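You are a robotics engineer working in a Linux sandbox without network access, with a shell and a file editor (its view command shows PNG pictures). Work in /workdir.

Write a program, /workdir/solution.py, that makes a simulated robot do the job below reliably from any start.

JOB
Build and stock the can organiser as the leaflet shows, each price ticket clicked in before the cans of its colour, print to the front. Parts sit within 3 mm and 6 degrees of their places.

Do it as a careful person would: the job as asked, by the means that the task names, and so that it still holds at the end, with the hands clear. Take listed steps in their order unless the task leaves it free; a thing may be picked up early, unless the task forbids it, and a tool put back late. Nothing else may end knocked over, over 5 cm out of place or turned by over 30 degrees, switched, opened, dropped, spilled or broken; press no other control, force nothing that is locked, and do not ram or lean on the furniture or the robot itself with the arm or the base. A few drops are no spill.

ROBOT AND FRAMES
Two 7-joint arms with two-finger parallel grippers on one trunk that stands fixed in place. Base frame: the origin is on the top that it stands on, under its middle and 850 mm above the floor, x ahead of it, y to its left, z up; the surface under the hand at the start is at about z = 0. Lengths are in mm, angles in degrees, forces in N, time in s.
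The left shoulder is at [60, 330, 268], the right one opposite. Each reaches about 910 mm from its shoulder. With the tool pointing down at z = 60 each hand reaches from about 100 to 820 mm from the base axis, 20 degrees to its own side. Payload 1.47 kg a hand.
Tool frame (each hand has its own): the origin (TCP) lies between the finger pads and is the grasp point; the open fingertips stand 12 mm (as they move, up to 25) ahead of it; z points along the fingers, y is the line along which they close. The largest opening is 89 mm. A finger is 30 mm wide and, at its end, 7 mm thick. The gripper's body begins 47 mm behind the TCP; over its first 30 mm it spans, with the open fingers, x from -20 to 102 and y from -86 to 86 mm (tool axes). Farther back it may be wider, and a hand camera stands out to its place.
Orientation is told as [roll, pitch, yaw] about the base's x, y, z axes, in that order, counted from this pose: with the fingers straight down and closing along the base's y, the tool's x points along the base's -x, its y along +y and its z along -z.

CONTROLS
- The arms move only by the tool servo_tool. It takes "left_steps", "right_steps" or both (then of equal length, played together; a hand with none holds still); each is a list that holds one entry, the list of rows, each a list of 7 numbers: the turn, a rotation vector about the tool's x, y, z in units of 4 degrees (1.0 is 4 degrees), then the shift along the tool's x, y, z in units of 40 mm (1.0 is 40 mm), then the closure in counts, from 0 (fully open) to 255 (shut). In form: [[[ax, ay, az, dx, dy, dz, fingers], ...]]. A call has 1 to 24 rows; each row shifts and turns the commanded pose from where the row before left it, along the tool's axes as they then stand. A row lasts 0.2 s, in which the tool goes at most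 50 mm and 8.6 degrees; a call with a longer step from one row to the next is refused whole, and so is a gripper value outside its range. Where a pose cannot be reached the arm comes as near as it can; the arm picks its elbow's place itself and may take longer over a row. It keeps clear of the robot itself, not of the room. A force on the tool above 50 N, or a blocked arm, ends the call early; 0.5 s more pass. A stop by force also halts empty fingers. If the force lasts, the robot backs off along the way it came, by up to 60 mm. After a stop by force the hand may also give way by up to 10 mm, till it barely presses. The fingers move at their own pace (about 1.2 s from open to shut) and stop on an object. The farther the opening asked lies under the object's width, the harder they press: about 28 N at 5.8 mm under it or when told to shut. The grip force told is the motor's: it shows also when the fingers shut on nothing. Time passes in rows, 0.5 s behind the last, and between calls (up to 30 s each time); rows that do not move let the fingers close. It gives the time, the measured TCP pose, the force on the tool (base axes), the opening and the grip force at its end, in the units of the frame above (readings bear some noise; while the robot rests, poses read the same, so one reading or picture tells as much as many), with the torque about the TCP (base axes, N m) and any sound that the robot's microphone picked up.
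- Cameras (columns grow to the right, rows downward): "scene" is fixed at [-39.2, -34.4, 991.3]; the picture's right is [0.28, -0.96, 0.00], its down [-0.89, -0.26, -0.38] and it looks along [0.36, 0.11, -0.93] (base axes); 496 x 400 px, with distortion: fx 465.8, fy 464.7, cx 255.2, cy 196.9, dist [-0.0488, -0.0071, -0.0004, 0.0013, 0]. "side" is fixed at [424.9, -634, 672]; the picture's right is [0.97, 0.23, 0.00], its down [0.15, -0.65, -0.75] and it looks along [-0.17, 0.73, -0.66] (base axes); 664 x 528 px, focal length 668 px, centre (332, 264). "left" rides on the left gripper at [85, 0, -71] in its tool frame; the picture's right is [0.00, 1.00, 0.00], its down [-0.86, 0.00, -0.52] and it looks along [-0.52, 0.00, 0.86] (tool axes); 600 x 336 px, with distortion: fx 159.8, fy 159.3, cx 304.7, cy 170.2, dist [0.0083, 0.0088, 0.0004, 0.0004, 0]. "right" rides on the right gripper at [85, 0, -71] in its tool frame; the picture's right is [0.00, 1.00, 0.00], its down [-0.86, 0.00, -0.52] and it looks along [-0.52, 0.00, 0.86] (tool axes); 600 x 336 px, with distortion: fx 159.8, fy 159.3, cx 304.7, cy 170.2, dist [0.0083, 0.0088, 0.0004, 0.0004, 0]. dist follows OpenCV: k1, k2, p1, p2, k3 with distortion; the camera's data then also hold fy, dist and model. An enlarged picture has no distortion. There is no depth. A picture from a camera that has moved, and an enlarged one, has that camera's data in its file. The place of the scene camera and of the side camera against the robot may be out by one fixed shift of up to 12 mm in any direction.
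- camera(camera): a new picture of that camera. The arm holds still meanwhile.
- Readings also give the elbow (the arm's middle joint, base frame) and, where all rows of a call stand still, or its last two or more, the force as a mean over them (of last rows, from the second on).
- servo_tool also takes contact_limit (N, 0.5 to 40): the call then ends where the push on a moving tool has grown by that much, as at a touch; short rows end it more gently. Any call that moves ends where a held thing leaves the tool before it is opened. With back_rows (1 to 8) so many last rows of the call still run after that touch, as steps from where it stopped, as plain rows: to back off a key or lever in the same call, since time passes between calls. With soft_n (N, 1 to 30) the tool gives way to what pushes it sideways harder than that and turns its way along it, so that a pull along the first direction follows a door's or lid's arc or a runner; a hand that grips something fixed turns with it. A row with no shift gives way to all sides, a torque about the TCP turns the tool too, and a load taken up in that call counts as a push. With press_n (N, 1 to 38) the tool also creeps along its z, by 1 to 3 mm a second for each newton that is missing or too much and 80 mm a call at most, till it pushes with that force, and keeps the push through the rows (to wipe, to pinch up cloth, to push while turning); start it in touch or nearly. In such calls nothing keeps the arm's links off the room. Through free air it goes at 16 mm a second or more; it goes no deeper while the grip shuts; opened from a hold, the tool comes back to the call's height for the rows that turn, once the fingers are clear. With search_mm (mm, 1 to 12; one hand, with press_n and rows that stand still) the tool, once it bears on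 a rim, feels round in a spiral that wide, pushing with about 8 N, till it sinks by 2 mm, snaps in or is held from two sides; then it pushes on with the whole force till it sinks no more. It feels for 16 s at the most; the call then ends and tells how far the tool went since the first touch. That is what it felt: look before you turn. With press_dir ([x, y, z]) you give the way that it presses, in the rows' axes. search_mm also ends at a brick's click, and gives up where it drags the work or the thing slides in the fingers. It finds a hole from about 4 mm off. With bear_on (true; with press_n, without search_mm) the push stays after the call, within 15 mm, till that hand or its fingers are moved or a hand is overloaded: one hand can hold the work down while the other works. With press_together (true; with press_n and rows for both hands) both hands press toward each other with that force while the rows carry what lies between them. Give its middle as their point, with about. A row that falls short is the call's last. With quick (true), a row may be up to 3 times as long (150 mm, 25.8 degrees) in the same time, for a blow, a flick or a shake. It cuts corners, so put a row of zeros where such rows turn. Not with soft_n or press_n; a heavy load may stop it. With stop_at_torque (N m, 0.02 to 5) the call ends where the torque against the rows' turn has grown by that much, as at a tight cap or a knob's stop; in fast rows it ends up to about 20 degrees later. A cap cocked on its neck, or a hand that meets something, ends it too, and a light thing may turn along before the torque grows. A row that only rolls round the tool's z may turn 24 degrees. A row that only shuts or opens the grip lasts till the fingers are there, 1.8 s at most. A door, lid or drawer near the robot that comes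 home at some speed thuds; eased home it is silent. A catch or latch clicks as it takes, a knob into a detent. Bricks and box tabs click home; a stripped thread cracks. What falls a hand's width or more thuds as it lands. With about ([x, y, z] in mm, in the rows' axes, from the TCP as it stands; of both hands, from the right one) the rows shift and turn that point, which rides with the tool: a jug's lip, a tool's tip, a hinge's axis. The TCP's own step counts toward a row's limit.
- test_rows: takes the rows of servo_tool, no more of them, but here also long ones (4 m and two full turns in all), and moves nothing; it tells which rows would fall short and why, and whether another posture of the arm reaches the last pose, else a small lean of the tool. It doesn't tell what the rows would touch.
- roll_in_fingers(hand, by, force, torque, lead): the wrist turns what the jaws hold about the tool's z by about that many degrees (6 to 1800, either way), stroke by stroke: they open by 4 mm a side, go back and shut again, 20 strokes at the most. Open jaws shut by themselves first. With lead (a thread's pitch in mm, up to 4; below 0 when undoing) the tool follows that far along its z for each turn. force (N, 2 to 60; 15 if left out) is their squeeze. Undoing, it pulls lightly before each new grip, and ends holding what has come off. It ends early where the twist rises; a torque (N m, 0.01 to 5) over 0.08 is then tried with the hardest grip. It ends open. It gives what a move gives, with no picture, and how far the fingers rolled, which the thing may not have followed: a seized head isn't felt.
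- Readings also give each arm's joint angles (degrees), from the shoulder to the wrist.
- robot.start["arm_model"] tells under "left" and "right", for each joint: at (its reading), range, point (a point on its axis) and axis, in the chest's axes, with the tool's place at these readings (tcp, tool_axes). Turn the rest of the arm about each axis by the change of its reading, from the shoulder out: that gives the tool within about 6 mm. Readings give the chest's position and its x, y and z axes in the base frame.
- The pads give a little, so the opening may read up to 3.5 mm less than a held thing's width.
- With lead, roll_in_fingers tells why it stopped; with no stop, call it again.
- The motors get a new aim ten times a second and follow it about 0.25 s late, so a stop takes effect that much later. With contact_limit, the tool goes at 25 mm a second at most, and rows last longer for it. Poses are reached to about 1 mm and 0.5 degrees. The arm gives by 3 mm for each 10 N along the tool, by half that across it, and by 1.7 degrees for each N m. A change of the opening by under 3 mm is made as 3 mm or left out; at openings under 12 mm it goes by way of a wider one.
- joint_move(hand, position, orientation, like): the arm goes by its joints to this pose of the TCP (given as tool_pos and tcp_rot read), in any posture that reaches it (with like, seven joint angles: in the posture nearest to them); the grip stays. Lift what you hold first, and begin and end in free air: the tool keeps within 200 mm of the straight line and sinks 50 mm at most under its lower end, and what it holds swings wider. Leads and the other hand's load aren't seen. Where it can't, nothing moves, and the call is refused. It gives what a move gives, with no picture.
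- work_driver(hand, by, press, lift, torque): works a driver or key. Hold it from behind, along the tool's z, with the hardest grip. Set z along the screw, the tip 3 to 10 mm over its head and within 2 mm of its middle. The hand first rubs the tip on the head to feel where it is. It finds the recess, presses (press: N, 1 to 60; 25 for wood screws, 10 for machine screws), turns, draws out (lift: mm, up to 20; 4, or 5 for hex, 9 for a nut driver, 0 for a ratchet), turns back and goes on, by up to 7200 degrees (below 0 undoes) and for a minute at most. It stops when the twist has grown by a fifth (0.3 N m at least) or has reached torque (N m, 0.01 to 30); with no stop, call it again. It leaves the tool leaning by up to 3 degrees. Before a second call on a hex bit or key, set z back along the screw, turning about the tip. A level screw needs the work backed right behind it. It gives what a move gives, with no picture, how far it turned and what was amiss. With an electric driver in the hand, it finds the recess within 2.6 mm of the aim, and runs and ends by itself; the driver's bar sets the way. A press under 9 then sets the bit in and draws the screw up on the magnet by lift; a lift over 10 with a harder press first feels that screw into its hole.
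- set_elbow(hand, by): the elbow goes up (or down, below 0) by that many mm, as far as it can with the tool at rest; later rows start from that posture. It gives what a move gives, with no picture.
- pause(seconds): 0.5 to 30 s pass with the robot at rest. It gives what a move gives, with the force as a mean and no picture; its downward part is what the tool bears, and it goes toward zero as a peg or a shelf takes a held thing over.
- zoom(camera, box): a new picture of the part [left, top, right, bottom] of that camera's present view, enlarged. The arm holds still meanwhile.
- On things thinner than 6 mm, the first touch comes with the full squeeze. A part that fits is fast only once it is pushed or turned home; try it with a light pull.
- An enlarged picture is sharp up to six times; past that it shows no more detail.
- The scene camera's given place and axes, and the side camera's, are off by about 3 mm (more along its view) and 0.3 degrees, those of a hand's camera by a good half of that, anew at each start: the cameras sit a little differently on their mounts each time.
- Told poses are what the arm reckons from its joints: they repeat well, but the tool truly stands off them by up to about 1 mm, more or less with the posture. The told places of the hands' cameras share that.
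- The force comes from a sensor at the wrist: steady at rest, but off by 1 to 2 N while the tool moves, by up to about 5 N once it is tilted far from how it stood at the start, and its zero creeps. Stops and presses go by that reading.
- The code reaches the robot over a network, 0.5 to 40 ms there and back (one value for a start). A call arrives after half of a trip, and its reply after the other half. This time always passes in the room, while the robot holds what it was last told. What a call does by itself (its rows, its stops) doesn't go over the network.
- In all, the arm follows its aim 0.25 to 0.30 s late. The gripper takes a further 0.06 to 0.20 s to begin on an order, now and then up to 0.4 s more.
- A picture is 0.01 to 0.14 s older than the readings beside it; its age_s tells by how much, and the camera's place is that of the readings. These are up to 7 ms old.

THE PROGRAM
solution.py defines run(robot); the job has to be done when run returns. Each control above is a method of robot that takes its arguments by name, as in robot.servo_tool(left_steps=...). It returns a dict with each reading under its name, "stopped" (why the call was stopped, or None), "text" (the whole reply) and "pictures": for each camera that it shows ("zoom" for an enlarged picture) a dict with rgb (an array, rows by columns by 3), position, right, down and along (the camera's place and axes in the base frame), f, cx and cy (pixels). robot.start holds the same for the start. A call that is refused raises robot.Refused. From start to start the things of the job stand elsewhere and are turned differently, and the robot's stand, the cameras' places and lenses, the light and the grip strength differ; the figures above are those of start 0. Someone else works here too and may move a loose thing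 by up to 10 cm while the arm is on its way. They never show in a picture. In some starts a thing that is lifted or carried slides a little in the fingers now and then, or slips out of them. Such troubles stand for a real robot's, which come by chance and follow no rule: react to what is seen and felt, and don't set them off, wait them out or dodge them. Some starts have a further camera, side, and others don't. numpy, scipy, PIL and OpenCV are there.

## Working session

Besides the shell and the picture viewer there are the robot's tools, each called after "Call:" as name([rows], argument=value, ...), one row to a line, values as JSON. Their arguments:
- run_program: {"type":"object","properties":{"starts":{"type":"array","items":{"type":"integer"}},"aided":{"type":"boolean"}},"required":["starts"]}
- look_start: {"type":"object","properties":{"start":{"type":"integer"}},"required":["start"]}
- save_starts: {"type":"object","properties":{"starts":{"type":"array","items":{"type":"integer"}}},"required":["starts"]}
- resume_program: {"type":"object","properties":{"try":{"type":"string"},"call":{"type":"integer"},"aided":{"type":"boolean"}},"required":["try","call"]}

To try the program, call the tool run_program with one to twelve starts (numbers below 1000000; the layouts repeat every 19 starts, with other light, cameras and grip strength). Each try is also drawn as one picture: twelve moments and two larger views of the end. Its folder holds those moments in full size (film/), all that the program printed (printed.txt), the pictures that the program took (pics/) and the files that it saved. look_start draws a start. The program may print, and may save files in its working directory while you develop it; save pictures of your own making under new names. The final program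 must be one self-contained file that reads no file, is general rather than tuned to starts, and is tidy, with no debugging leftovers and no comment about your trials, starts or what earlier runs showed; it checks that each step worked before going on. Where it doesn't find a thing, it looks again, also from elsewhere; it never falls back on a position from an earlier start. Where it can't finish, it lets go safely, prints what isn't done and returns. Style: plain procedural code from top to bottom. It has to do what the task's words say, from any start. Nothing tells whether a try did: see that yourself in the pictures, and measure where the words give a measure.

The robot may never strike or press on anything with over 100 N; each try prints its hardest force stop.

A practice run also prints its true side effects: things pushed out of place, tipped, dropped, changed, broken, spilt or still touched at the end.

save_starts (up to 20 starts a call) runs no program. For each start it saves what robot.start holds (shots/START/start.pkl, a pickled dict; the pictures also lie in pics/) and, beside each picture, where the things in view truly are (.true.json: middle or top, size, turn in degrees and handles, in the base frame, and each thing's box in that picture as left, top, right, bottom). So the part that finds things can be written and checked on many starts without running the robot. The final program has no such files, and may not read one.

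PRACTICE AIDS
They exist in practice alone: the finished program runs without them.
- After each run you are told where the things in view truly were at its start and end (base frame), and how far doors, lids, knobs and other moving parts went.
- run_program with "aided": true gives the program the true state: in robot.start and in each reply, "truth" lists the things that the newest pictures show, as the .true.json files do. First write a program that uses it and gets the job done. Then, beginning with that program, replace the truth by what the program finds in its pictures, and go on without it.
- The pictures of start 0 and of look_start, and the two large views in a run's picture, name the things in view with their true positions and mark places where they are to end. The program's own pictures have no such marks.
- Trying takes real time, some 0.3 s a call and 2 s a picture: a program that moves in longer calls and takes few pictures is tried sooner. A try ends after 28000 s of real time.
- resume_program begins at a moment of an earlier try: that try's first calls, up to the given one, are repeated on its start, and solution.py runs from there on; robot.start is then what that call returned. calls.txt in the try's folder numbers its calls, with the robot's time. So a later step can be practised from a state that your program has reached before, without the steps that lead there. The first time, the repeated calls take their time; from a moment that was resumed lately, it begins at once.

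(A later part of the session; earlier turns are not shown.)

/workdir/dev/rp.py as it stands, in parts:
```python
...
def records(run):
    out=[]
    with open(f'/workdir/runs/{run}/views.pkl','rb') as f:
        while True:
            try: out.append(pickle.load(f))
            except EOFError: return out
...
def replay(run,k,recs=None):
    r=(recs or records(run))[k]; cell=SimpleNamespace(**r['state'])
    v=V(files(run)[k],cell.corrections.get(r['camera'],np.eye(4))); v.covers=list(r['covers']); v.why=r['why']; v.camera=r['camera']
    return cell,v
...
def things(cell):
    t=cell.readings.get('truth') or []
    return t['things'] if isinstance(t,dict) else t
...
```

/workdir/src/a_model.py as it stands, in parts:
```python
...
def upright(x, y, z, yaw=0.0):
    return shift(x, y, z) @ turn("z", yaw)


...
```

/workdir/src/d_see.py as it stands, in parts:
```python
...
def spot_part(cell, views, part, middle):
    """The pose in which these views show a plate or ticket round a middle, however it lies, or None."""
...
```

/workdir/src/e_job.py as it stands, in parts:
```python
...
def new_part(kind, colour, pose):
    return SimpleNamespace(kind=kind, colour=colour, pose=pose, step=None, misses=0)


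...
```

```bash
cd /workdir && sed -n 400,720p src/e_job.py; cat src/z_dev.py
```

```text
    """Feel whether the tabs of the held part are in their slots: there they cannot be moved aside."""
    held, start = cell.held[hand], cell.aim[hand].copy()
    aside = (start @ held.in_hand)[:3, 0 if held.part.kind == "divider" else 1] * (7, 7, 0)
    start[2, 3] = tool_pose(cell, hand)[2, 3] + 2.5
    servo(cell, hand, (start, 5))
    caught = servo(cell, hand, (shift(*aside) @ start, 1), contact_limit=4) is not None
    log(cell, "  caught", caught, tool_pose(cell, hand)[:3, 3] - start[:3, 3], reading(cell, hand, "contact_force"))  # DEV
    servo(cell, hand, (start, 5), (shift(z=-2.5) @ start, 3))
    return caught


def find_slot(cell, hand, goal):
    """Bring the tabs of the held part into their slots, feeling for them if need be."""
    along = unit((goal @ cell.held[hand].in_hand)[:3, 0] * (1, 1, 0))
    for offset in (0, 5, -5, 10, -10):
        aim = shift(*along * offset) @ goal
        above = come_down(cell, hand, aim, TAB_DEPTH + SAG + 6, 12)
        log(cell, "  down", above, offset, reading(cell, hand, "contact_force"), cell.heard)  # DEV
        if above is None or not holds(cell, hand):
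            return False
        # A part that stops too high either stands on the rim or has slid down in the fingers.
        if above > 2.5 and (above < 7.5 or is_caught(cell, hand)):
            press_down(cell, hand, 3, press_n=10)
        elif above > 2.5 and "sank" not in press_down(cell, hand, 2, press_n=12, search_mm=4):
            if "snap" not in cell.heard and not is_caught(cell, hand):
                rise(cell, hand, 14)
                continue
        return True
    return False


def click_home(cell, hand):
    """Press the held ticket down until it clicks, or at least holds against a light pull."""
    for force in (14, 22, 32):
        if "snap" not in cell.heard:
            press_down(cell, hand, 5, press_n=force)
    if "snap" in cell.heard:
        return True
    servo(cell, hand, (shift(z=0.5) @ tool_pose(cell, hand), 3))
    return servo(cell, hand, (shift(z=5) @ cell.aim[hand], 0.5), contact_limit=3) is not None


def insert(cell, hand, seat, click):
    """Lower the held part into a place. Returns whether it went home."""
    goal = seat @ inverse(cell.held[hand].in_hand)
    cell.heard = []
    if cell.held[hand].part.kind == "can":
        above = come_down(cell, hand, goal, 100, 12)
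        log(cell, "  down", above, reading(cell, hand, "contact_force"), cell.heard)  # DEV
        return above is not None and above < SAG + 5 and holds(cell, hand)
    return find_slot(cell, hand, goal) and (not click or click_home(cell, hand))


def deliver(cell, step, stopover):
    """Carry the held part to its seat, or to a stopover, and put it in. Returns False if it slips out."""
    part, misses = cell.held[cell.active].part, 0
    for _ in range(9):
        hand, seat = cell.active, seat_pose(cell.base, step)
        if not holds(cell, hand):
            return False
        plan = plan_delivery(cell, hand, cell.held[hand], seat if stopover is None else stopover)
        if plan is None or misses == 2:
            slots = stopovers(cell, part, seat) if in_reach(cell, part, seat) else free_slots(cell, part)
            slots = (slot for slot in slots if plan_delivery(cell, hand, cell.held[hand], slot))
            stopover, misses = next(slots, None) if tilt_of(cell.held[hand].in_hand @ DOWN) < 50 else None, 0
            log(cell, "NO DELIVERY", stopover)  # DEV
            if stopover is None and plan is None:
                hand_over(cell, seat)
        elif not arrive(cell, hand, plan.posture):
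            continue
        elif stopover is None and not see_base(cell):
            find_base(cell)
        else:
            look(cell, hand, part.pose, (90, 90, 50)) if "truth" in cell.readings else None  # DEV
            log(cell, "  load", truth(cell, part))  # DEV
            over = cell.aim[hand]
            seat = (seat_pose(cell.base, step) if stopover is None else stopover) @ turn("z", plan.spin)
            if insert(cell, hand, seat, click=part.kind == "ticket" and stopover is None):
                let_go(cell, hand)
                part.pose, part.step = seat, step if stopover is None else None
                return True
            rise(cell, hand, over[2, 3] - cell.aim[hand][2, 3])
            misses += 1
    raise RuntimeError(f"the {part.kind} does not go into its place")


# ---------------------------------------------------------------------------------------------
# The job

def misfit(cell, part, pose):
    """How far the middle of a part at this pose is from where it belongs."""
    middle = shift(z=SIZES[part.kind][2] / 2)
    return apart(pose @ middle, seat_pose(cell.base, part.step) @ middle)[0]


def overhang(cell, part, pose):
    """How far the top of a plate at this pose stands behind its slot, or before it."""
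    top = transform(pose, [(0, 0, SIZES[part.kind][2])])
    return transform(inverse(seat_pose(cell.base, part.step)), top)[0, 1]


def is_off(cell, part, pose, limit=1.6):
    """Whether a can stands too far aside, or a plate leans in its slot."""
    if part.kind == "can":
        return misfit(cell, part, pose) > limit
    return part.kind in PLATES and abs(overhang(cell, part, pose)) > 1.45 * limit


def look_from_behind(cell, part):
    """Bring a camera over a part in the organiser, from where the cans hide least. Returns whether it did."""
    poses = [upright(*part.pose[:2, 3], 250, yaw_of(cell.base) + yaw) @ shift(30) @ DOWN
             for yaw in range(105, 256, 25)]
    return any(hover(cell, hand, poses) for hand in active_first(cell))


def move_can(cell, part):
    """Move a can over to the middle of its place. Returns whether a hand could get at it."""
    plan = plan_transfer(cell, part, part.pose)
    if plan and grip(cell, plan):
        pose = upright(*seat_pose(cell.base, part.step)[:3, 3], yaw_of(part.pose))
        servo(cell, plan.hand, (shift(z=2) @ cell.aim[plan.hand], 2))
        come_down(cell, plan.hand, pose @ inverse(cell.held[plan.hand].in_hand), 2, 5)
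        let_go(cell, plan.hand)
        part.pose = pose
    return plan is not None


def push_upright(cell, part):
    """Push a leaning plate upright with the side of the fingers. Returns whether a hand could get at it."""
    seat, gap, stroke, height = seat_pose(cell.base, part.step), 16, 11, 70
    away = seat[:3, 1] * np.sign(overhang(cell, part, part.pose))
    top = shift(*away * (FINGER_WIDTH / 2 + 2 + stroke)) @ seat @ shift(z=SIZES[part.kind][2] - 10)
    for lean, hand in product((0, 25, -25), active_first(cell)):
        tools = np.array([top @ turn("zy", (spin, lean)) @ DOWN @ shift(z=-fingertip(gap)) for spin in (90, -90)])
        if hover(cell, hand, tools[room_for(obstacles(cell, part), tools, gap) > 1], height):
            break
    else:
        return False
    over = cell.aim[hand]
    beside = shift(z=-height) @ over
    set_fingers(cell, hand, gap)
    above = come_down(cell, hand, beside, 16, 0)
    if above is not None and above < 4:
        servo(cell, hand, (shift(*away * -stroke) @ beside, 1), contact_limit=5)
        log(cell, "  pushed", (tool_pose(cell, hand) - beside)[:3, 3], reading(cell, hand, "contact_force"))  # DEV
        servo(cell, hand, (beside, 3))
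    rise(cell, hand, over[2, 3] - cell.aim[hand][2, 3])
    part.pose = seat
    return look_from_behind(cell, part)


def settle(cell, part):
    """Check a part that has been put in, and right it if need be. One that is out of its place is loose again."""
    stocked = any(item.kind == "can" and item.step is not None for item in cell.parts)
    for tries_left in (3, 2, 1, 0):
        # Once there are cans, they may hide a plate or a ticket.
        if not see_part(cell, part) and (part.kind == "can" or not stocked):
            if not see_base(cell):
                find_base(cell)
            find_again(cell, part, part.pose[:3, 3])
        log(cell, "  check", inverse(seat_pose(cell.base, part.step)) @ part.pose, misfit(cell, part, part.pose), overhang(cell, part, part.pose))  # DEV
        backwards = part.kind == "ticket" and apart(part.pose, seat_pose(cell.base, part.step))[1] > 90
        if misfit(cell, part, part.pose) > 7 or backwards or not stands(part):
            log(cell, "OUT OF ITS PLACE")  # DEV
            part.step = None
            return
        if not tries_left or not is_off(cell, part, part.pose):
            return
        log(cell, "RIGHTING", part.step)  # DEV
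        righting = move_can if part.kind == "can" else push_upright
        if not righting(cell, part):
            return


def inspect(cell, kinds):
    """Look the organiser over from two sides, and see to the parts of these kinds that seem to be off."""
    parts = [part for part in cell.parts if part.step is not None and part.kind in kinds]
    measured = []
    for _, view in islice(views_over(cell, cell.base[:3, 3], (230, 230, 111), 270), 2):
        pose, share = fit_base(cell, view, cell.base)
        if share > 0.45:
            move_base(cell, pose)
            measured.append([measure_part(view, part) for part in parts])
            log(cell, "inspect", share, [pose is not None and (misfit if part.kind == "can" else overhang)(cell, part, pose) for part, pose in zip(parts, measured[-1])])  # DEV
    for part, poses in zip(parts, zip(*measured)):
        off = [is_off(cell, part, pose) for pose in poses if pose is not None]
        if (all(off) or any(off) and part.kind in PLATES) and look_from_behind(cell, part):
            log(cell, "suspect", part.step)  # DEV
            settle(cell, part)


def make_room(cell):
    """Slide the base, by the foot of a plate in it, to where the hands can reach all of its places."""
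    handles = [part for part in cell.parts if part.step is not None and part.kind in ("tall stop", "divider")]
    goal = cell.base[0, 3] + (best_slide(cell) if handles else 0)
    # The best handle is pulled square to its face, on a line through the middle of the base.
    handles.sort(key=lambda part: abs(part.pose[1, 3] - cell.base[1, 3]) + 100 * abs(part.pose[0, 0]))
    for handle in handles[:2] * 2:
        slide = goal - cell.base[0, 3]
        if abs(slide) < 8 or handle.step is None:
            continue
        plan = plan_transfer(cell, handle, shift(slide) @ levelled(handle.pose), deeper=SIZES[handle.kind][2] - 47)
        if plan and grip(cell, plan):
            hand, start, before = plan.hand, tool_pose(cell, plan.hand), handle.pose
            servo(cell, hand, (shift(slide + 8 * np.sign(slide)) @ cell.aim[hand], 2), contact_limit=38)
            log(cell, "  slid", tool_pose(cell, hand)[:3, 3] - start[:3, 3], reading(cell, hand, "contact_force"))  # DEV
            servo(cell, hand, (shift(-7 * np.sign(slide)) @ cell.aim[hand], 2))
            move = shift(*(tool_pose(cell, hand) - start)[:2, 3])
            let_go(cell, hand)
            handle.pose = before
            move_base(cell, move @ cell.base)
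            if not see_base(cell):
                find_base(cell)
            settle(cell, handle)


def try_step(cell, step):
    """Fetch a part and put it in, or get as far with that as the parts allow."""
    kind, colour = LEAFLET[step][:2]
    plan = plan_step(cell, step)
    if kind in PLATES and (not plan or plan.cost > 22 and stands(plan.part)):
        make_room(cell)
        plan = plan_step(cell, step)
    if not plan and not any(cell.failed.values()):
        raise RuntimeError(f"no hand can bring a {colour} {kind} to its place")
    if not plan:
        cell.failed = {hand: [] for hand in HANDS}
        return
    part = plan.part
    log(cell, step, part.kind, part.colour, plan.hand, "lean", plan.lean, "cost", plan.cost, plan.stopover)  # DEV
    if plan.path:
        drag(cell, plan)
    if plan.path or not grip(cell, plan):
        return
    origin = part.pose
    if stands(part) and all(apart(origin, slot)[0] > 20 for _, slot in cell.vacated):
        cell.vacated.append((kind, levelled(origin)))
    rise(cell, plan.hand, carry_height(cell, part))
    if not deliver(cell, step, plan.stopover):
        log(cell, "SLIPPED OUT", cell.heard)  # DEV
        last = part.pose[:3, 3]
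        cell.held, part.pose = dict.fromkeys(HANDS), origin
        if np.linalg.norm((last - origin[:3, 3])[:2]) > 20:
            find_again(cell, part, last)
    elif part.step is not None:
        settle(cell, part)


def open_steps(cell):
    done = [part.step for part in cell.parts]
    return [step for step in range(len(LEAFLET)) if step not in done]


def build(cell, end):
    """Do the leaflet's steps before this one, each until its part sits in its place."""
    tries = [0] * end
    while min(open_steps(cell), default=end) < end:
        step = open_steps(cell)[0]
        tries[step] += 1
        if tries[step] > 16:
            raise RuntimeError(f"the {LEAFLET[step][0]} could not be put in")
        try_step(cell, step)


def do_job(cell):
    """Put the plates in and look them over, then the same with the cans and tickets."""
    build(cell, sum(kind in PLATES for kind, *_ in LEAFLET))
    make_room(cell)
    inspect(cell, PLATES)
    build(cell, len(LEAFLET))
    inspect(cell, ("can", "tall stop"))
    build(cell, len(LEAFLET))


def set_down(cell):
    """Put what a hand still holds back where it came from, or else on what is below it."""
    hand, held = cell.active, cell.held[cell.active]
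    if held and holds(cell, hand):
        plans = (plan_delivery(cell, hand, held, slot) for slot in free_slots(cell, held.part))
        over_rack = postures(hand, upright(*cell.anchor[:2] - (0, 130 * (hand == "right")), 230) @ DOWN)
        for posture in [plan.posture for plan in plans if plan] + list(over_rack[:4]):
            if arrive(cell, hand, posture):
                break
        servo(cell, hand, (shift(z=-cell.aim[hand][2, 3]) @ cell.aim[hand], 4), contact_limit=5)
        let_go(cell, hand)
    cell.held = dict.fromkeys(HANDS)


def report(cell):
    crooked = [part.step for part in cell.parts
               if part.step is not None and is_off(cell, part, part.pose, TOLERANCE)]
    undone = [f"{LEAFLET[step][1]} {LEAFLET[step][0]}" for step in sorted(open_steps(cell) + crooked)]
    print("Not in place: " + ", ".join(undone) if undone else "The organiser is built and stocked.")


def new_cell(robot):
    """All that is known about the robot and its surroundings."""
    cell = SimpleNamespace(robot=robot, readings=dict(robot.start), heard=[], active="right", rest={},
                           held=dict.fromkeys(HANDS), counts=dict.fromkeys(HANDS, 0), corrections={},
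                           failed={hand: [] for hand in HANDS}, margins=MARGINS[0],
                           anchor=None, base=None, parts=[], vacated=[])
    cell.aim = {hand: tool_pose(cell, hand) for hand in HANDS}
    cell.mounts = {hand: inverse(cell.aim[hand]) @ camera_pose(robot.start["pictures"][hand]) for hand in HANDS}
    return cell


def run(robot):
    cell = new_cell(robot)
    try:
        survey(cell)
        do_job(cell)
    except Exception as trouble:
        log(cell, "TROUBLE", __import__("traceback").format_exc())  # DEV
        print("Stopped:", trouble)
        set_down(cell)
    for hand in cell.rest:
        if np.abs(joints_of(cell, hand) - cell.rest[hand]).max() > 5:
            travel(cell, hand, cell.rest[hand])
    report(cell)
    log(cell, "end", _time.time() - _T0)  # DEV


import time as _time
_T0 = _time.time()
def _fmt(x):
    if isinstance(x, np.ndarray) and x.shape == (4, 4):
        return "<%.1f %.1f %.1f|%.1f>" % (*x[:3, 3], yaw_of(x))
    if isinstance(x, np.ndarray) and x.ndim == 0: x = float(x)
    if isinstance(x, (np.ndarray, list, tuple)):
        return "(" + " ".join(_fmt(v) for v in x) + ")"
    if isinstance(x, (float, np.floating)):
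        return ("%.2f" if abs(x) < 1 else "%.1f") % x
    return str(x)
def log(cell, *items, verbose=False):
    with open("log.txt", "a") as f:
        f.write("%4.0f #%d v%d %s%s\n" % (cell.readings["t"], _N[0], len(_V) - 1, "~" if verbose else "", " ".join(_fmt(x) for x in items)))
def heard(cell):
    return {k: v for k, v in cell.readings.items() if "sound" in k or "heard" in k}
def truth(cell, part, pose=None):
    things = cell.readings.get("truth")
    if not things: return ""
    things = things["things"] if isinstance(things, dict) else things
    c = transform(part.pose if pose is None else pose, [(0, 0, (SIZES[part.kind][2] - (0 if part.kind == "can" else TAB_DEPTH)) / 2)])[0]
    t = min(things, key=lambda t: np.linalg.norm(t["centre"] - c))
    d = np.round(t["centre"] - c, 1)
    if np.linalg.norm(d) > 45: return ""
    return "true d%s yaw %d tilt %s" % (_fmt(d), (t["yaw"] - yaw_of(part.pose if pose is None else pose) + 90) % 180 - 90, t.get("tilt"))
_N = [0]
_call = call
def call(cell, control, **arguments):
    reply = _call(cell, control, **arguments)
    _N[0] += 1
    with open("replies.txt", "a") as f:
        f.write("#%d %s %s\n%s\n" % (_N[0], control, str(arguments)[:420], reply["text"][:1500]))
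    if reply["stopped"] and ("contact_limit" not in arguments or "held" in reply["stopped"]): log(cell, "STOP", control, reply["stopped"][:110], verbose="it sank" in reply["stopped"])
    if reply.get("heard") not in (None, "snap"): log(cell, "HEARD", reply["heard"])
    return reply
import pickle as _pickle, copy as _copy, sys as _sys
_V = []
_look = look
def look(cell, camera, pose=None, size=None):
    view = _look(cell, camera, pose, size)
    state = _copy.deepcopy({k: v for k, v in vars(cell).items() if k not in ("robot", "readings")})
    state["readings"] = {k: v for k, v in cell.readings.items() if k != "pictures"}
    _V.append(dict(state=state, camera=camera, why=_sys._getframe(1).f_code.co_name, covers=list(view.covers)))
    with open("views.pkl", "ab") as f: _pickle.dump(_V[-1], f)
    return view
```

```bash
cd /workdir && cat /tmp/mc_a.txt; pgrep -af t_mc; cat dev/x_drop3.py; echo ------; cat dev/x_drop2.py; cat dev/rp.py
```

```text
1909 ok S 9 base <269.0 156.4 18.0|-2.9> slid 0 x0 maxcost 29 stopovers 0 t 429 cpu 52 [] []
1910 ok S 10 base <291.1 207.6 18.0|-2.8> slid 26 x1 maxcost 20 stopovers 0 t 422 cpu 15 [] []
1911 ok S 11 base <320.9 109.7 18.0|-3.4> slid 0 x0 maxcost 17 stopovers 0 t 418 cpu 14 [] []
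1912 ok S 12 base <325.1 218.8 18.0|93.3> slid -26 x1 maxcost 15 stopovers 0 t 446 cpu 21 [] []
11771 timeout 550 python3 dev/t_mc.py 1909 1914


_deliver = deliver
_todo = {}
def _target(cell, rng, mode, part):
    yaw = yaw_of(part.pose)
    if mode == "outer":
        x = {"divider": rng.uniform(20, 70)}.get(part.kind, rng.uniform(-100, -50))
        return shift(*cell.anchor[:2], 16) @ upright(x, rng.uniform(92, 104) if part.kind == "divider" else rng.uniform(105, 122), 14, rng.normal() * 8 + (0 if part.kind == "divider" else -90))
    if mode == "front":
        return shift(*cell.anchor[:2], 16) @ upright(rng.uniform(-140, -122), rng.uniform(-110, 70), 14, yaw + rng.normal() * 15)
    if mode == "gap":
        return shift(*cell.anchor[:2], 16) @ upright(rng.uniform(-80, 80), rng.uniform(-125, -100), 16, yaw + rng.normal() * 15)
    if mode == "stand":
        return upright(rng.uniform(30, 150), rng.uniform(-230, 240), 14, rng.uniform(-180, 180))
    return cell.base @ upright(rng.uniform(-110, 110), rng.uniform(-130, 130), 95, yaw + rng.normal() * 30)


def deliver(cell, step, stopover):
    mode = _todo.pop(step, None)
    if mode and holds(cell, cell.active):
        rng = _todo["rng"]; hand = cell.active; held = cell.held[hand]; part = held.part
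        for k in range(40):
            mode = mode if k < 20 else "gap" if k < 30 else "base"
            seat = _target(cell, rng, mode, part)
            if tool_gaps(obstacles(cell, part), seat[None], np.insert(profile(part.kind), 3, 3, axis=1)).min() < 1: continue
            plan = plan_delivery(cell, hand, held, seat)
            if plan and arrive(cell, hand, plan.posture):
                over = cell.aim[hand]
                low = shift(z=rng.uniform(4, 20) - carry_height(cell, part)) @ over
                servo(cell, hand, (low, 25))
                axis = part.pose[:3, 0] * (np.sign(part.pose[0, 0]) * -1 if mode == "outer" and part.kind == "divider" else rng.choice([-1, 1]))
                at = shift(*low[:3, 3])
                servo(cell, hand, (at @ nudge([0, 0, 0, *axis * 6]) @ inverse(at) @ low, 25))
                set_fingers(cell, hand, open_gap(held.width) + 12)
                servo(cell, hand, (over, 30))
                set_fingers(cell, hand, 0)
                log(cell, "FORCED DROP", mode, seat)
                break
    return _deliver(cell, step, stopover)


def run(robot):
    cell = new_cell(robot)
    survey(cell)
    rng = _todo["rng"] = np.random.default_rng(int(abs(cell.corrections["left"][0, 3]) * 1000))
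    for step in (2, 5, 9, int(rng.integers(16, 19))):
        _todo[step] = str(rng.choice(["outer", "outer", "front", "gap", "stand", "base"] if step < 16 else ["stand", "base"]))
    for step in [*range(10), 16, 17, 18]:
        try:
            if step == 16: make_room(cell)
            for _ in range(12):
                if step in open_steps(cell):
                    try_step(cell, step)
        except Exception as trouble:
            log(cell, "TROUBLE", step, __import__("traceback").format_exc() if not isinstance(trouble, RuntimeError) else trouble)
            print("Stopped:", step, trouble)
            set_down(cell)
    for hand in cell.rest:
        travel(cell, hand, cell.rest[hand])
    print("open", [s for s in open_steps(cell) if not 10 <= s < 16])
    log(cell, "end", _time.time() - _T0)
------


_deliver = deliver
_todo = {}
def deliver(cell, step, stopover):
    if _todo.pop(step, None):
        rng = _todo["rng"]; hand = cell.active; part = cell.held[hand].part; over = cell.aim[hand]
        h = rng.uniform(0, 55)
        off = part.pose[:3, 1] * rng.uniform(1.5, 3.5) * rng.choice([-1, 1]) + part.pose[:3, 0] * rng.normal() * 1.5
        servo(cell, hand, (shift(*off) @ shift(z=-h) @ over, 30))
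        set_fingers(cell, hand, open_gap(cell.held[hand].width) + 4)
        servo(cell, hand, (over, 30))
        set_fingers(cell, hand, 0)
        log(cell, "FORCED DROP from", carry_height(cell, part) - h, off)
    return _deliver(cell, step, stopover)


def run(robot):
    cell = new_cell(robot)
    try:
        survey(cell)
        rng = _todo["rng"] = np.random.default_rng(int(abs(cell.corrections["left"][0, 3]) * 1000))
        for step in (rng.integers(0, 3), rng.integers(3, 6), rng.integers(6, 10), rng.integers(16, 19)):
            _todo[int(step)] = True
        build(cell, 10)
        make_room(cell)
        inspect(cell, PLATES)
        for step in (16, 17, 18):
            for _ in range(8):
                if step in open_steps(cell):
                    try_step(cell, step)
    except (RuntimeError, robot.Refused) as trouble:
        print("Stopped:", trouble)
        set_down(cell)
    for hand in cell.rest:
        travel(cell, hand, cell.rest[hand])
    print("open", open_steps(cell))
    log(cell, "end", _time.time() - _T0)
import sys,json,glob,pickle,time,os
import numpy as np
sys.path.insert(0,'/workdir')
exec(''.join(open(f).read() for f in sorted(glob.glob('/workdir/src/[a-e]_*.py'))))
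_d=open('/workdir/src/z_dev.py').read()
exec(_d[:_d.index('def log(')]+_d[_d.index('def heard('):_d.index('_N = [0]')])
QUIET=[False]
def log(cell,*items,verbose=False):
    if not QUIET[0]: print(' '.join(_fmt(x) for x in items))
from dev.u import load,SH
from mont import mont
np.set_printoptions(suppress=True,precision=2,linewidth=200)
def files(run): return sorted(glob.glob(f'/workdir/runs/{run}/pics/*_zoom.png'),key=lambda f:int(os.path.basename(f).split('_')[0]))
def records(run):
    out=[]
    with open(f'/workdir/runs/{run}/views.pkl','rb') as f:
        while True:
            try: out.append(pickle.load(f))
            except EOFError: return out
def V(f,corr=np.eye(4)):
    p=load(f); v=as_view(p,corr); v.rgb=p['rgb']; v.calibrated=not np.allclose(corr,np.eye(4)); return v
def replay(run,k,recs=None):
    r=(recs or records(run))[k]; cell=SimpleNamespace(**r['state'])
    v=V(files(run)[k],cell.corrections.get(r['camera'],np.eye(4))); v.covers=list(r['covers']); v.why=r['why']; v.camera=r['camera']
    return cell,v
def draw(view,items,zoom=1,gamma=.7):
    im=cv2.resize((255*(view.rgb/255.)**gamma).astype('u1'),None,fx=zoom,fy=zoom,interpolation=cv2.INTER_CUBIC)
    for pts,col in items:
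        for u,v in project(view,pts):
            if abs(u)<5000 and abs(v)<5000: cv2.circle(im,(int(((u+.5)*zoom-.5)*16),int(((v+.5)*zoom-.5)*16)),12,col,-1,cv2.LINE_AA,4)
    return im
def outline(view,part): return transform(part.pose,part_edges(view,part.pose,part.kind,part.colour)[:,:3])
def things(cell):
    t=cell.readings.get('truth') or []
    return t['things'] if isinstance(t,dict) else t
def recal(run,R):
    out={}
    for h in HANDS:
        ks=[k for k,r in enumerate(R) if r['why']=='calibrate' and r['camera']==h][-2:]
        cv=[replay(run,k,R) for k in ks]; cell=cv[-1][0]
        pose,_=fit_base(cell,cv[-1][1],cell.base,(9,3,1.2))
        out[h]=camera_correction([v for _,v in cv],upright(*pose[:2,3],18,yaw_of(pose)),empty_slots(cell))
    return out
def replay2(run,k,R,corr):
    cell,v=replay(run,k,R)
    if v.camera in corr: v.pose=v.pose@inverse(cell.corrections.get(v.camera,np.eye(4)))@corr[v.camera]
    return cell,v
```

```bash
cd /workdir && ps -o pid,etime,time,cmd -p 11773; cat /tmp/mc_a.txt | tail -2; export OMP_NUM_THREADS=1 OPENBLAS_NUM_THREADS=1; timeout 280 python3 -u dev/t_mc.py 1913 2>&1 | cut -c1-220 | tail -50
```

```text
  PID     ELAPSED     TIME CMD
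1912 ok S 12 base <325.1 218.8 18.0|93.3> slid -26 x1 maxcost 15 stopovers 0 t 446 cpu 21 [] []
1913 ok S 13 base <247.5 230.0 18.0|97.8> slid 0 x0 maxcost 18 stopovers 0 t 469 cpu 25 [] []
1913 ok S 13 base <247.5 230.0 18.0|97.8> slid 0 x0 maxcost 18 stopovers 0 t 469 cpu 25 [] []
calibration view right <247.5 230.0 18.0|97.8> 1
calibration view right <247.5 230.0 18.0|97.8> 1
correction (0.00 0.00 0.00) 0.00
calibration view left <247.5 230.0 18.0|97.8> 1
calibration view left <247.5 230.0 18.0|97.8> 1
correction (0.00 0.00 0.00) 0.00
0 tall stop red left lean 15 cost 10.6 None
1 tall stop red left lean 0 cost 4.4 None
2 tall stop red left lean 30 cost 14.8 None
3 low stop green left lean 0 cost 3.3 None
4 low stop green left lean 0 cost 6.6 None
5 low stop green left lean 15 cost 9.9 None
6 divider white left lean 0 cost 3.6 None
7 divider white left lean 0 cost 7.3 None
8 divider white left lean 15 cost 7.5 None
9 divider white left lean -15 cost 12.3 None
   slide 0 13.2
inspect 1 (0.36 -0.30 -0.47 -0.15 -0.11 -0.23 0.30 0.35 -0.05 0.08)
inspect 1 (0.36 -0.30 -0.47 -0.15 -0.11 -0.23 0.30 0.35 -0.05 0.08)
10 can orange left lean 0 cost 5.4 None
11 can blue left lean 15 cost 7.7 None
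12 can black right lean 0 cost 17.7 None
13 can orange right lean 0 cost 4.7 None
14 can blue left lean 0 cost 14.8 None
RIGHTING 14
RIGHTING 14
15 can black left lean 0 cost 16.2 None
RIGHTING 15
16 ticket blue right lean 0 cost 10.3 None
17 ticket orange left lean 0 cost 15.6 None
18 ticket black left lean -7 cost 13.3 None
inspect 1 (0.36 -0.30 -0.47 0.67 1.6 0.44 0.33 0.66 1.4)
inspect 1 (0.36 -0.30 -0.47 0.67 1.6 0.44 0.33 0.66 1.4)
  pushed (1.5 -10.9 0.00) (0.00 0.00 0.00)
  pushed (1.5 -10.9 0.00) (0.00 0.00 0.00)
  pushed (1.5 -10.9 -0.00) (0.00 0.00 0.00)
```

```bash
cd /workdir && export OMP_NUM_THREADS=1 OPENBLAS_NUM_THREADS=1; for r in 032_start0 032_start7 032_start12 032_start18; do echo == $r; grep -n 'LOST\|spotted\|FORCED' runs/$r/log.txt | cut -c1-200 | head -24; done
```

```text
== 032_start0
2:   4 #5 v1 base spotted <286.9 56.6 18.0|0.4> (0.82 0.60 0.63)
58: 158 #135 v35 FORCED DROP gap <253.9 199.1 32.0|-72.4>
60: 158 #135 v35 LOST tall stop red <250.4 234.3 16.0|-90.1> (253.8 199.0 141.3) ()
61: 182 #154 v39 spotted tall stop red <241.8 192.2 20.5|-57.0> 0.92 tilt 90.0 true d(-0.50 -0.50 -0.50) yaw 0 tilt 89 (0.92 0.91 0.91 0.17 0.14 0.13 0.10 0.07 0.05 0.00 0.00 0.00 0.92 0.92 0.92 0.21 
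113: 328 #251 v52 FORCED DROP gap <254.6 193.7 32.0|-93.7>
115: 328 #251 v52 LOST low stop green <205.3 235.9 16.0|-90.1> (254.6 193.8 141.1) ()
116: 354 #269 v56 spotted low stop green <250.8 185.4 19.9|-93.1> 0.96 tilt 90.9 true d(0.20 -0.20 -0.70) yaw 0 tilt 90 (0.96 0.95 0.95 0.34 0.31 0.30 0.19 0.18 0.17 0.15 0.12 0.07 0.00 0.00 0.95 0.95
177: 526 #389 v73 FORCED DROP base <271.8 111.9 113.0|-17.5>
179: 526 #389 v73 LOST divider white <355.5 223.0 16.0|-0.3> (271.3 112.0 222.5) ()
180: 540 #401 v77 spotted divider white <312.0 24.9 18.7|0.2> 0.63 tilt 0.60 true d(-17.2 0.00 -0.20) yaw 0 tilt 0 (0.63 0.62 0.59 0.40 0.36 0.36 0.36 0.35 0.32 0.32 0.29 0.28 0.22 0.18 0.16 0.71 0.95
188: 566 #414 v80 base spotted <286.1 57.6 18.0|0.3> (0.47 0.37 0.41)
189: 577 #417 v81 base spotted <286.8 57.7 18.0|0.3> (0.63 0.50 0.35)
191: 588 #422 v83 base spotted <285.9 57.7 18.0|0.4> (0.48 0.31 0.32)
192: 596 #425 v84 base spotted <286.5 57.2 18.0|0.2> (0.53 0.38 0.30)
193: 610 #428 v85 base spotted <286.7 57.6 18.0|0.1> (0.60 0.46 0.39)
195: 621 #433 v87 base spotted <286.3 57.7 18.0|0.1> (0.45 0.35 0.40)
196: 631 #436 v88 base spotted <286.9 57.5 18.0|0.3> (0.61 0.36 0.47)
198: 643 #441 v90 base spotted <286.0 57.7 18.0|0.4> (0.48 0.31 0.32)
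199: 653 #444 v91 base spotted <286.5 57.2 18.0|0.2> (0.54 0.38 0.29)
200: 665 #447 v92 base spotted <286.6 57.7 18.0|0.1> (0.59 0.47 0.40)
202: 676 #452 v94 base spotted <286.4 57.8 18.0|0.3> (0.44 0.38 0.42)
203: 688 #455 v95 base spotted <287.1 57.8 18.0|0.3> (0.63 0.48 0.35)
205: 699 #460 v97 base spotted <286.1 57.6 18.0|0.4> (0.49 0.32 0.35)
206: 708 #463 v98 base spotted <286.6 57.5 18.0|0.2> (0.55 0.40 0.29)
== 032_start7
2:   4 #5 v1 base spotted <318.2 102.1 18.0|2.8> (0.90 0.63 0.61)
58: 161 #133 v32 FORCED DROP stand <74.6 73.8 14.0|-71.3>
60: 161 #133 v32 LOST tall stop red <258.6 286.8 16.0|-87.8> (74.9 74.4 123.7) ()
61: 185 #152 v36 spotted tall stop red <58.6 130.2 3.2|-66.6> 0.91 tilt 90.3 true d(-0.80 0.70 -1.1) yaw 0 tilt 90 (0.91 0.91 0.89 0.89 0.88 0.87 0.27 0.14 0.14 0.08 0.08 0.04 0.00 0.00 0.00 0.89 0.89
128: 368 #259 v49 FORCED DROP front <192.3 260.2 30.0|-79.7>
130: 368 #259 v49 LOST low stop green <213.1 285.2 16.0|-87.8> (192.6 259.4 139.0) ()
131: 394 #279 v53 spotted low stop green <187.8 226.0 14.6|-90.7> 0.85 tilt 103.8 true d(-0.20 0.10 -0.10) yaw 0 tilt 102 (0.85 0.85 0.83 0.45 0.34 0.31 0.30 0.26 0.23 0.18 0.17 0.12 0.12 0.07 0.00 0.
195: 580 #404 v70 FORCED DROP base <346.5 116.1 113.0|11.7>
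197: 580 #404 v70 LOST divider white <364.1 280.1 16.1|2.4> (346.8 116.4 222.7) ()
198: 593 #416 v74 spotted divider white <311.7 63.7 17.6|2.7> 0.48 tilt 2.7 true d(15.3 4.0 0.90) yaw 0 tilt 5 (0.41 0.40 0.40 0.39 0.36 0.31 0.22 0.20 0.15 0.14 0.12 0.11 0.09 0.09 0.43 0.48 0.48 0.4
206: 621 #429 v77 base spotted <315.9 103.6 18.0|3.0> (0.48 0.19 0.38)
207: 632 #432 v78 base spotted <316.2 103.8 18.0|3.0> (0.66 0.50 0.25)
231: 709 #481 v86 FORCED DROP base <357.2 53.8 113.0|-67.3>
233: 709 #481 v86 LOST ticket orange <201.5 -228.5 16.0|-90.0> (357.2 53.7 258.7) (snap)
234: 722 #493 v90 spotted ticket orange <312.4 38.2 23.4|-1.3> 0.83 tilt 92.9  (0.83 0.82 0.82 0.82 0.81 0.81 0.80 0.78 0.78 0.78 0.46 0.37 0.36 0.33 0.26 0.26 0.26 0.25 0.17 0.16 0.16 0.15 0.15 0.12 
== 032_start12
2:   4 #5 v1 base spotted <319.4 221.7 18.0|93.3> (0.94 0.72 0.65)
51: 136 #110 v26 FORCED DROP outer <245.5 584.4 30.0|-88.9>
53: 136 #110 v26 LOST tall stop red <244.6 392.3 16.0|-90.0> (245.4 584.3 139.5) (thud)
54: 154 #121 v29 spotted tall stop red <110.9 653.6 23.7|-5.4> 0.45 tilt 0.11  (0.45 0.36 0.34 0.33 0.23 0.19 0.14 0.14 0.14 0.11 0.10 0.08 0.00 0.44 0.37 0.28 0.39 0.00)
55: 176 #133 v33 spotted tall stop red <126.8 621.8 11.1|94.2> 0.35 tilt 2.7  (0.26 0.14 0.08 0.07 0.07 0.06 0.00 0.00 0.00 0.00 0.00 0.00 0.00 0.00 0.00 0.35 0.12 0.10 0.07 0.00)
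56: 200 #145 v37 spotted tall stop red <302.7 304.4 22.1|71.3> 0.31 tilt 0.61 true d(16.3 -21.7 -3.6) yaw -68 tilt 0 (0.28 0.26 0.21 0.14 0.09 0.08 0.07 0.06 0.06 0.00 0.00 0.00 0.00 0.00 0.29 0.31 0.
57: 220 #155 v40 spotted tall stop red <139.9 696.2 17.5|89.9> 0.46 tilt 5.8  (0.45 0.37 0.33 0.26 0.23 0.23 0.22 0.19 0.18 0.05 0.00 0.00 0.00 0.46 0.32 0.30 0.27 0.00)
58: 236 #164 v43 spotted tall stop red <276.8 662.4 -3.4|90.2> 0.20 tilt 86.1  (0.20 0.18 0.16 0.15 0.09 0.08 0.08 0.00 0.00 0.00 0.00 0.00 0.00 0.20 0.20 0.16 0.15 0.00)
59: 266 #180 v47 spotted tall stop red <130.9 669.6 42.0|90.3> 0.31 tilt 1.4  (0.26 0.26 0.25 0.20 0.20 0.20 0.19 0.15 0.14 0.14 0.13 0.11 0.10 0.09 0.00 0.23 0.28 0.31 0.23 0.00)
60: 289 #192 v51 spotted tall stop red <349.7 285.2 19.0|3.6> 0.36 tilt 0.53 true d(-30.5 -2.4 -0.50) yaw 0 tilt 0 (0.34 0.26 0.19 0.18 0.11 0.11 0.07 0.07 0.00 0.00 0.00 0.00 0.00 0.00 0.00 0.36 0.24
61: 313 #204 v55 spotted tall stop red <397.6 287.6 18.4|-176.8> 0.40 tilt 0.97 true d(-12.0 -0.60 0.10) yaw 0 tilt 0 (0.32 0.16 0.12 0.10 0.09 0.08 0.07 0.07 0.06 0.05 0.05 0.04 0.04 0.03 0.00 0.40 0
62: 330 #211 v57 spotted tall stop red <205.1 435.0 27.0|88.9> 0.19 tilt 6.6 true d(-4.3 25.6 -28.2) yaw 1 tilt 0 (0.18 0.16 0.00 0.00 0.00 0.00 0.00 0.00 0.00 0.00 0.19 0.19 0.00 0.00 0.00)
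63: 353 #220 v59 spotted tall stop red <566.7 658.4 26.1|85.6> 0.38 tilt 1.5  (0.37 0.28 0.27 0.27 0.20 0.18 0.18 0.15 0.14 0.08 0.00 0.38 0.28 0.28 0.27 0.00)
64: 371 #227 v61 spotted tall stop red <589.5 298.8 19.8|82.4> 0.44 tilt 8.0  (0.41 0.17 0.16 0.14 0.14 0.14 0.12 0.10 0.09 0.06 0.00 0.44 0.17 0.14 0.16 0.00)
65: 397 #240 v65 spotted tall stop red <351.5 284.2 19.0|2.1> 0.32 tilt 4.8 true d(-29.8 -1.1 -0.30) yaw 0 tilt 0 (0.26 0.24 0.23 0.23 0.22 0.22 0.22 0.20 0.14 0.10 0.10 0.09 0.06 0.06 0.00 0.24 0.24 
66: 424 #252 v69 spotted tall stop red <341.4 283.9 19.4|2.1> 0.42 tilt 3.4 true d(-20.5 -1.3 -0.80) yaw 0 tilt 0 (0.34 0.33 0.23 0.23 0.18 0.17 0.15 0.14 0.13 0.13 0.12 0.06 0.00 0.00 0.00 0.33 0.42 
67: 457 #270 v73 spotted tall stop red <198.2 325.5 25.2|88.2> 0.15 tilt 3.3  (0.11 0.09 0.09 0.09 0.07 0.04 0.04 0.00 0.00 0.00 0.00 0.00 0.00 0.00 0.00 0.14 0.15 0.11 0.13 0.00)
68: 483 #279 v75 spotted tall stop red <341.3 397.7 30.3|-91.8> 0.30 tilt 90.6 true d(-24.8 -17.2 9.0) yaw -88 tilt 0 (0.30 0.30 0.29 0.21 0.20 0.18 0.17 0.17 0.15 0.10 0.00 0.30 0.24 0.29 0.17 0.00)
69: 508 #292 v79 spotted tall stop red <258.1 120.6 12.7|4.9> 0.46 tilt 14.4  (0.36 0.36 0.32 0.30 0.29 0.28 0.27 0.27 0.20 0.17 0.08 0.07 0.04 0.04 0.00 0.36 0.32 0.46 0.17 0.00)
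70: 534 #304 v83 spotted tall stop red <272.8 28.8 34.8|172.1> 0.39 tilt 76.9 true d(4.8 17.8 29.8) yaw 32 tilt 0 (0.50 0.46 0.39 0.35 0.35 0.25 0.25 0.13 0.08 0.05 0.04 0.00 0.00 0.00 0.00 0.54 0.48 
71: 559 #317 v87 spotted tall stop red <219.7 107.5 63.1|177.1> 0.33 tilt 153.1  (0.30 0.23 0.18 0.16 0.13 0.13 0.12 0.12 0.12 0.07 0.04 0.04 0.00 0.00 0.00 0.33 0.20 0.20 0.12 0.00)
72: 591 #331 v90 spotted tall stop red <517.4 233.3 31.7|65.8> 0.33 tilt 19.1  (0.24 0.24 0.24 0.23 0.19 0.16 0.13 0.11 0.09 0.08 0.07 0.06 0.00 0.33 0.25 0.24 0.28 0.00)
73: 619 #343 v94 spotted tall stop red <192.2 -128.7 -21.4|-89.1> 0.41 tilt 6.7  (0.41 0.36 0.36 0.27 0.26 0.24 0.21 0.16 0.10 0.09 0.08 0.07 0.05 0.05 0.00 0.40 0.32 0.33 0.38 0.00)
74: 645 #355 v98 spotted tall stop red <373.6 -84.4 19.0|137.5> 0.51 tilt 10.5 true d(10.3 23.0 21.1) yaw 42 tilt 0 (0.61 0.49 0.41 0.37 0.34 0.34 0.30 0.14 0.14 0.13 0.09 0.06 0.05 0.05 0.00 0.58 0.5
== 032_start18
2:   4 #5 v1 base spotted <229.3 43.6 18.0|-102.8> (0.88 0.60 0.81)
55: 148 #123 v32 FORCED DROP gap <372.6 184.2 32.0|-82.5>
57: 148 #123 v32 LOST tall stop red <243.8 247.7 16.0|-95.0> (372.7 183.9 140.4) ()
58: 173 #141 v36 spotted tall stop red <386.5 159.9 2.6|17.6> 0.85 tilt 90.7 true d(1.7 0.10 -0.20) yaw 0 tilt 90 (0.85 0.85 0.84 0.84 0.83 0.83 0.24 0.20 0.12 0.11 0.09 0.07 0.04 0.00 0.00 0.83 0.83 
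64: 204 #150 v37 LOST tall stop red <386.9 159.5 2.4|17.6> (410.9 -7.7 2.1) ()
65: 225 #165 v41 spotted tall stop red <400.4 32.4 2.7|18.0> 0.86 tilt 89.0 true d(0.50 -0.50 -1.2) yaw 0 tilt 90 (0.86 0.85 0.85 0.85 0.85 0.84 0.29 0.15 0.10 0.07 0.07 0.07 0.07 0.03 0.00 0.85 0.85 
71: 251 #173 v42 LOST tall stop red <401.5 32.0 2.0|17.7> (377.7 -111.1 0.13) ()
72: 265 #185 v46 spotted tall stop red <370.7 -27.1 2.9|39.5> 0.88 tilt 90.4 true d(0.60 0.10 -0.70) yaw 0 tilt 90 (0.88 0.87 0.87 0.87 0.86 0.85 0.44 0.29 0.18 0.15 0.14 0.08 0.00 0.00 0.86 0.86 0.86
137: 463 #270 v56 FORCED DROP stand <42.5 -115.3 14.0|175.4>
139: 463 #270 v56 LOST low stop green <205.3 323.7 16.0|-95.3> (43.0 -115.6 122.4) ()
140: 479 #283 v60 spotted low stop green <42.5 -103.5 3.1|177.0> 0.78 tilt 91.3 true d(0.70 0.60 -0.70) yaw 0 tilt 90 (0.78 0.78 0.78 0.77 0.32 0.32 0.12 0.11 0.10 0.09 0.07 0.07 0.06 0.00 0.00 0.77 0
201: 651 #398 v77 FORCED DROP base <245.6 91.4 113.0|-90.0>
203: 651 #398 v77 LOST divider white <346.6 225.8 16.0|-5.2> (246.0 91.7 222.1) ()
204: 666 #411 v81 spotted divider white <191.4 23.7 15.5|77.0> 0.58 tilt 5.3 true d(6.7 21.0 3.1) yaw 0 tilt 6 (0.58 0.44 0.41 0.39 0.35 0.35 0.25 0.24 0.24 0.23 0.22 0.18 0.17 0.13 0.55 0.52 0.45 0.4
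218: 707 #436 v87 base spotted <231.2 45.9 18.0|-103.0> (0.46 0.23 0.10)
219: 720 #439 v88 base spotted <231.7 45.9 18.0|-102.9> (0.57 0.39 0.19)
220: 720 #439 v88 LOST divider white <326.4 15.9 18.0|77.1> (326.4 15.9 18.0) ()
221: 741 #451 v92 spotted divider white <356.5 32.3 3.0|75.4> 0.81 tilt 91.0 true d(1.8 -0.60 -0.70) yaw 0 tilt 90 (0.81 0.81 0.81 0.80 0.80 0.76 0.56 0.55 0.55 0.52 0.40 0.28 0.19 0.18 0.14 0.81 0.81
229: 779 #460 v93 LOST divider white <356.7 31.6 2.6|75.4> (371.2 -107.3 1.7) ()
230: 799 #475 v97 spotted divider white <357.6 -24.0 3.2|75.4> 0.82 tilt 89.1 true d(0.60 0.70 -1.6) yaw 0 tilt 90 (0.82 0.81 0.81 0.81 0.80 0.46 0.41 0.39 0.35 0.27 0.22 0.22 0.18 0.17 0.12 0.81 0.81
236: 833 #484 v98 LOST divider white <357.6 -24.8 2.4|75.4> (328.1 -151.1 2.8) ()
237: 848 #496 v102 spotted divider white <338.4 -41.2 4.2|76.3> 0.73 tilt 92.3 true d(1.7 0.60 -1.3) yaw 0 tilt 90 (0.73 0.73 0.72 0.70 0.64 0.28 0.24 0.23 0.21 0.16 0.16 0.16 0.16 0.09 0.09 0.73 0.73
243: 885 #505 v103 LOST divider white <338.7 -41.0 3.5|76.2> (292.5 -143.4 0.66) ()
244: 899 #518 v107 spotted divider white <337.5 -43.5 3.7|77.0> 0.67 tilt 91.4 true d(1.5 -0.50 -1.1) yaw 0 tilt 90 (0.67 0.67 0.67 0.67 0.67 0.65 0.58 0.48 0.36 0.24 0.21 0.19 0.15 0.15 0.13 0.67 0.6
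```

```bash
cd /workdir && export OMP_NUM_THREADS=1 OPENBLAS_NUM_THREADS=1; cat > dev/t_s.py <<'EOF'
from rp import *
cases=[('032_start0',74,77,'divider','white',(271.3,112)),('032_start7',71,74,'divider','white',(346.8,116.4)),('032_start18',78,81,'divider','white',(246,91.7))]
for run,a,b,kind,colour,mid in cases:
    R=records(run)
    cv=[replay(run,k,R) for k in range(a,b+1)]
    cell=cv[-1][0]; views=[v for _,v in cv]
    part=new_part(kind,colour,upright(350,223,16,0))
    t=time.time()
    pose=spot_part(cell,views,part,np.r_[mid,16])
    print(run,time.time()-t)
    print([(x['name'],x['centre'],x['yaw'],x.get('tilt')) for x in things(cell) if 'divider' in x['name']])
EOF
cd dev && python3 t_s.py 2>&1 | cut -c1-420
```

```text
spotted divider white <136.7 103.0 6.1|90.1> 0.38 tilt 77.0  (0.37 0.36 0.36 0.33 0.33 0.32 0.29 0.22 0.16 0.34 0.36 0.35 0.38 0.12)
032_start0 8.684095859527588
[('lane divider', [296.0, -42.0, 41.0], -180.0, 0), ('lane divider', [295.0, 25.0, 41.0], 1.0, 0), ('lane divider', [294.0, 88.0, 41.0], 1.0, 5), ('lane divider', [255.0, 92.0, 64.0], 8.0, 27)]
spotted divider white <300.6 142.6 17.2|3.2> 0.40 tilt 1.4 true d(20.2 -3.0 1.4) yaw 0 tilt 6 (0.41 0.40 0.37 0.32 0.22 0.20 0.19 0.13 0.12 0.12 0.11 0.09 0.49 0.48 0.44 0.36 0.22)
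032_start7 8.505760192871094
[('lane divider', [329.0, 4.0, 41.0], 3.0, 0), ('lane divider', [326.0, 68.0, 41.0], 3.0, 5), ('lane divider', [321.0, 139.0, 41.0], -177.0, 6), ('lane divider', [345.0, 106.0, 64.0], 5.0, 90)]
spotted divider white <259.2 69.5 46.3|78.6> 0.68 tilt 87.5 true d(1.9 0.50 2.7) yaw 0 tilt 87 (0.65 0.59 0.44 0.41 0.39 0.35 0.35 0.28 0.27 0.23 0.22 0.21 0.19 0.18 0.68 0.56 0.52 0.45 0.17)
032_start18 8.291260004043579
[('lane divider', [134.0, 59.0, 41.0], -103.0, 0), ('lane divider', [196.0, 45.0, 41.0], -103.0, 6), ('lane divider', [266.0, 29.0, 41.0], -103.0, 6), ('lane divider', [239.0, 74.0, 50.0], -102.0, 87)]
```

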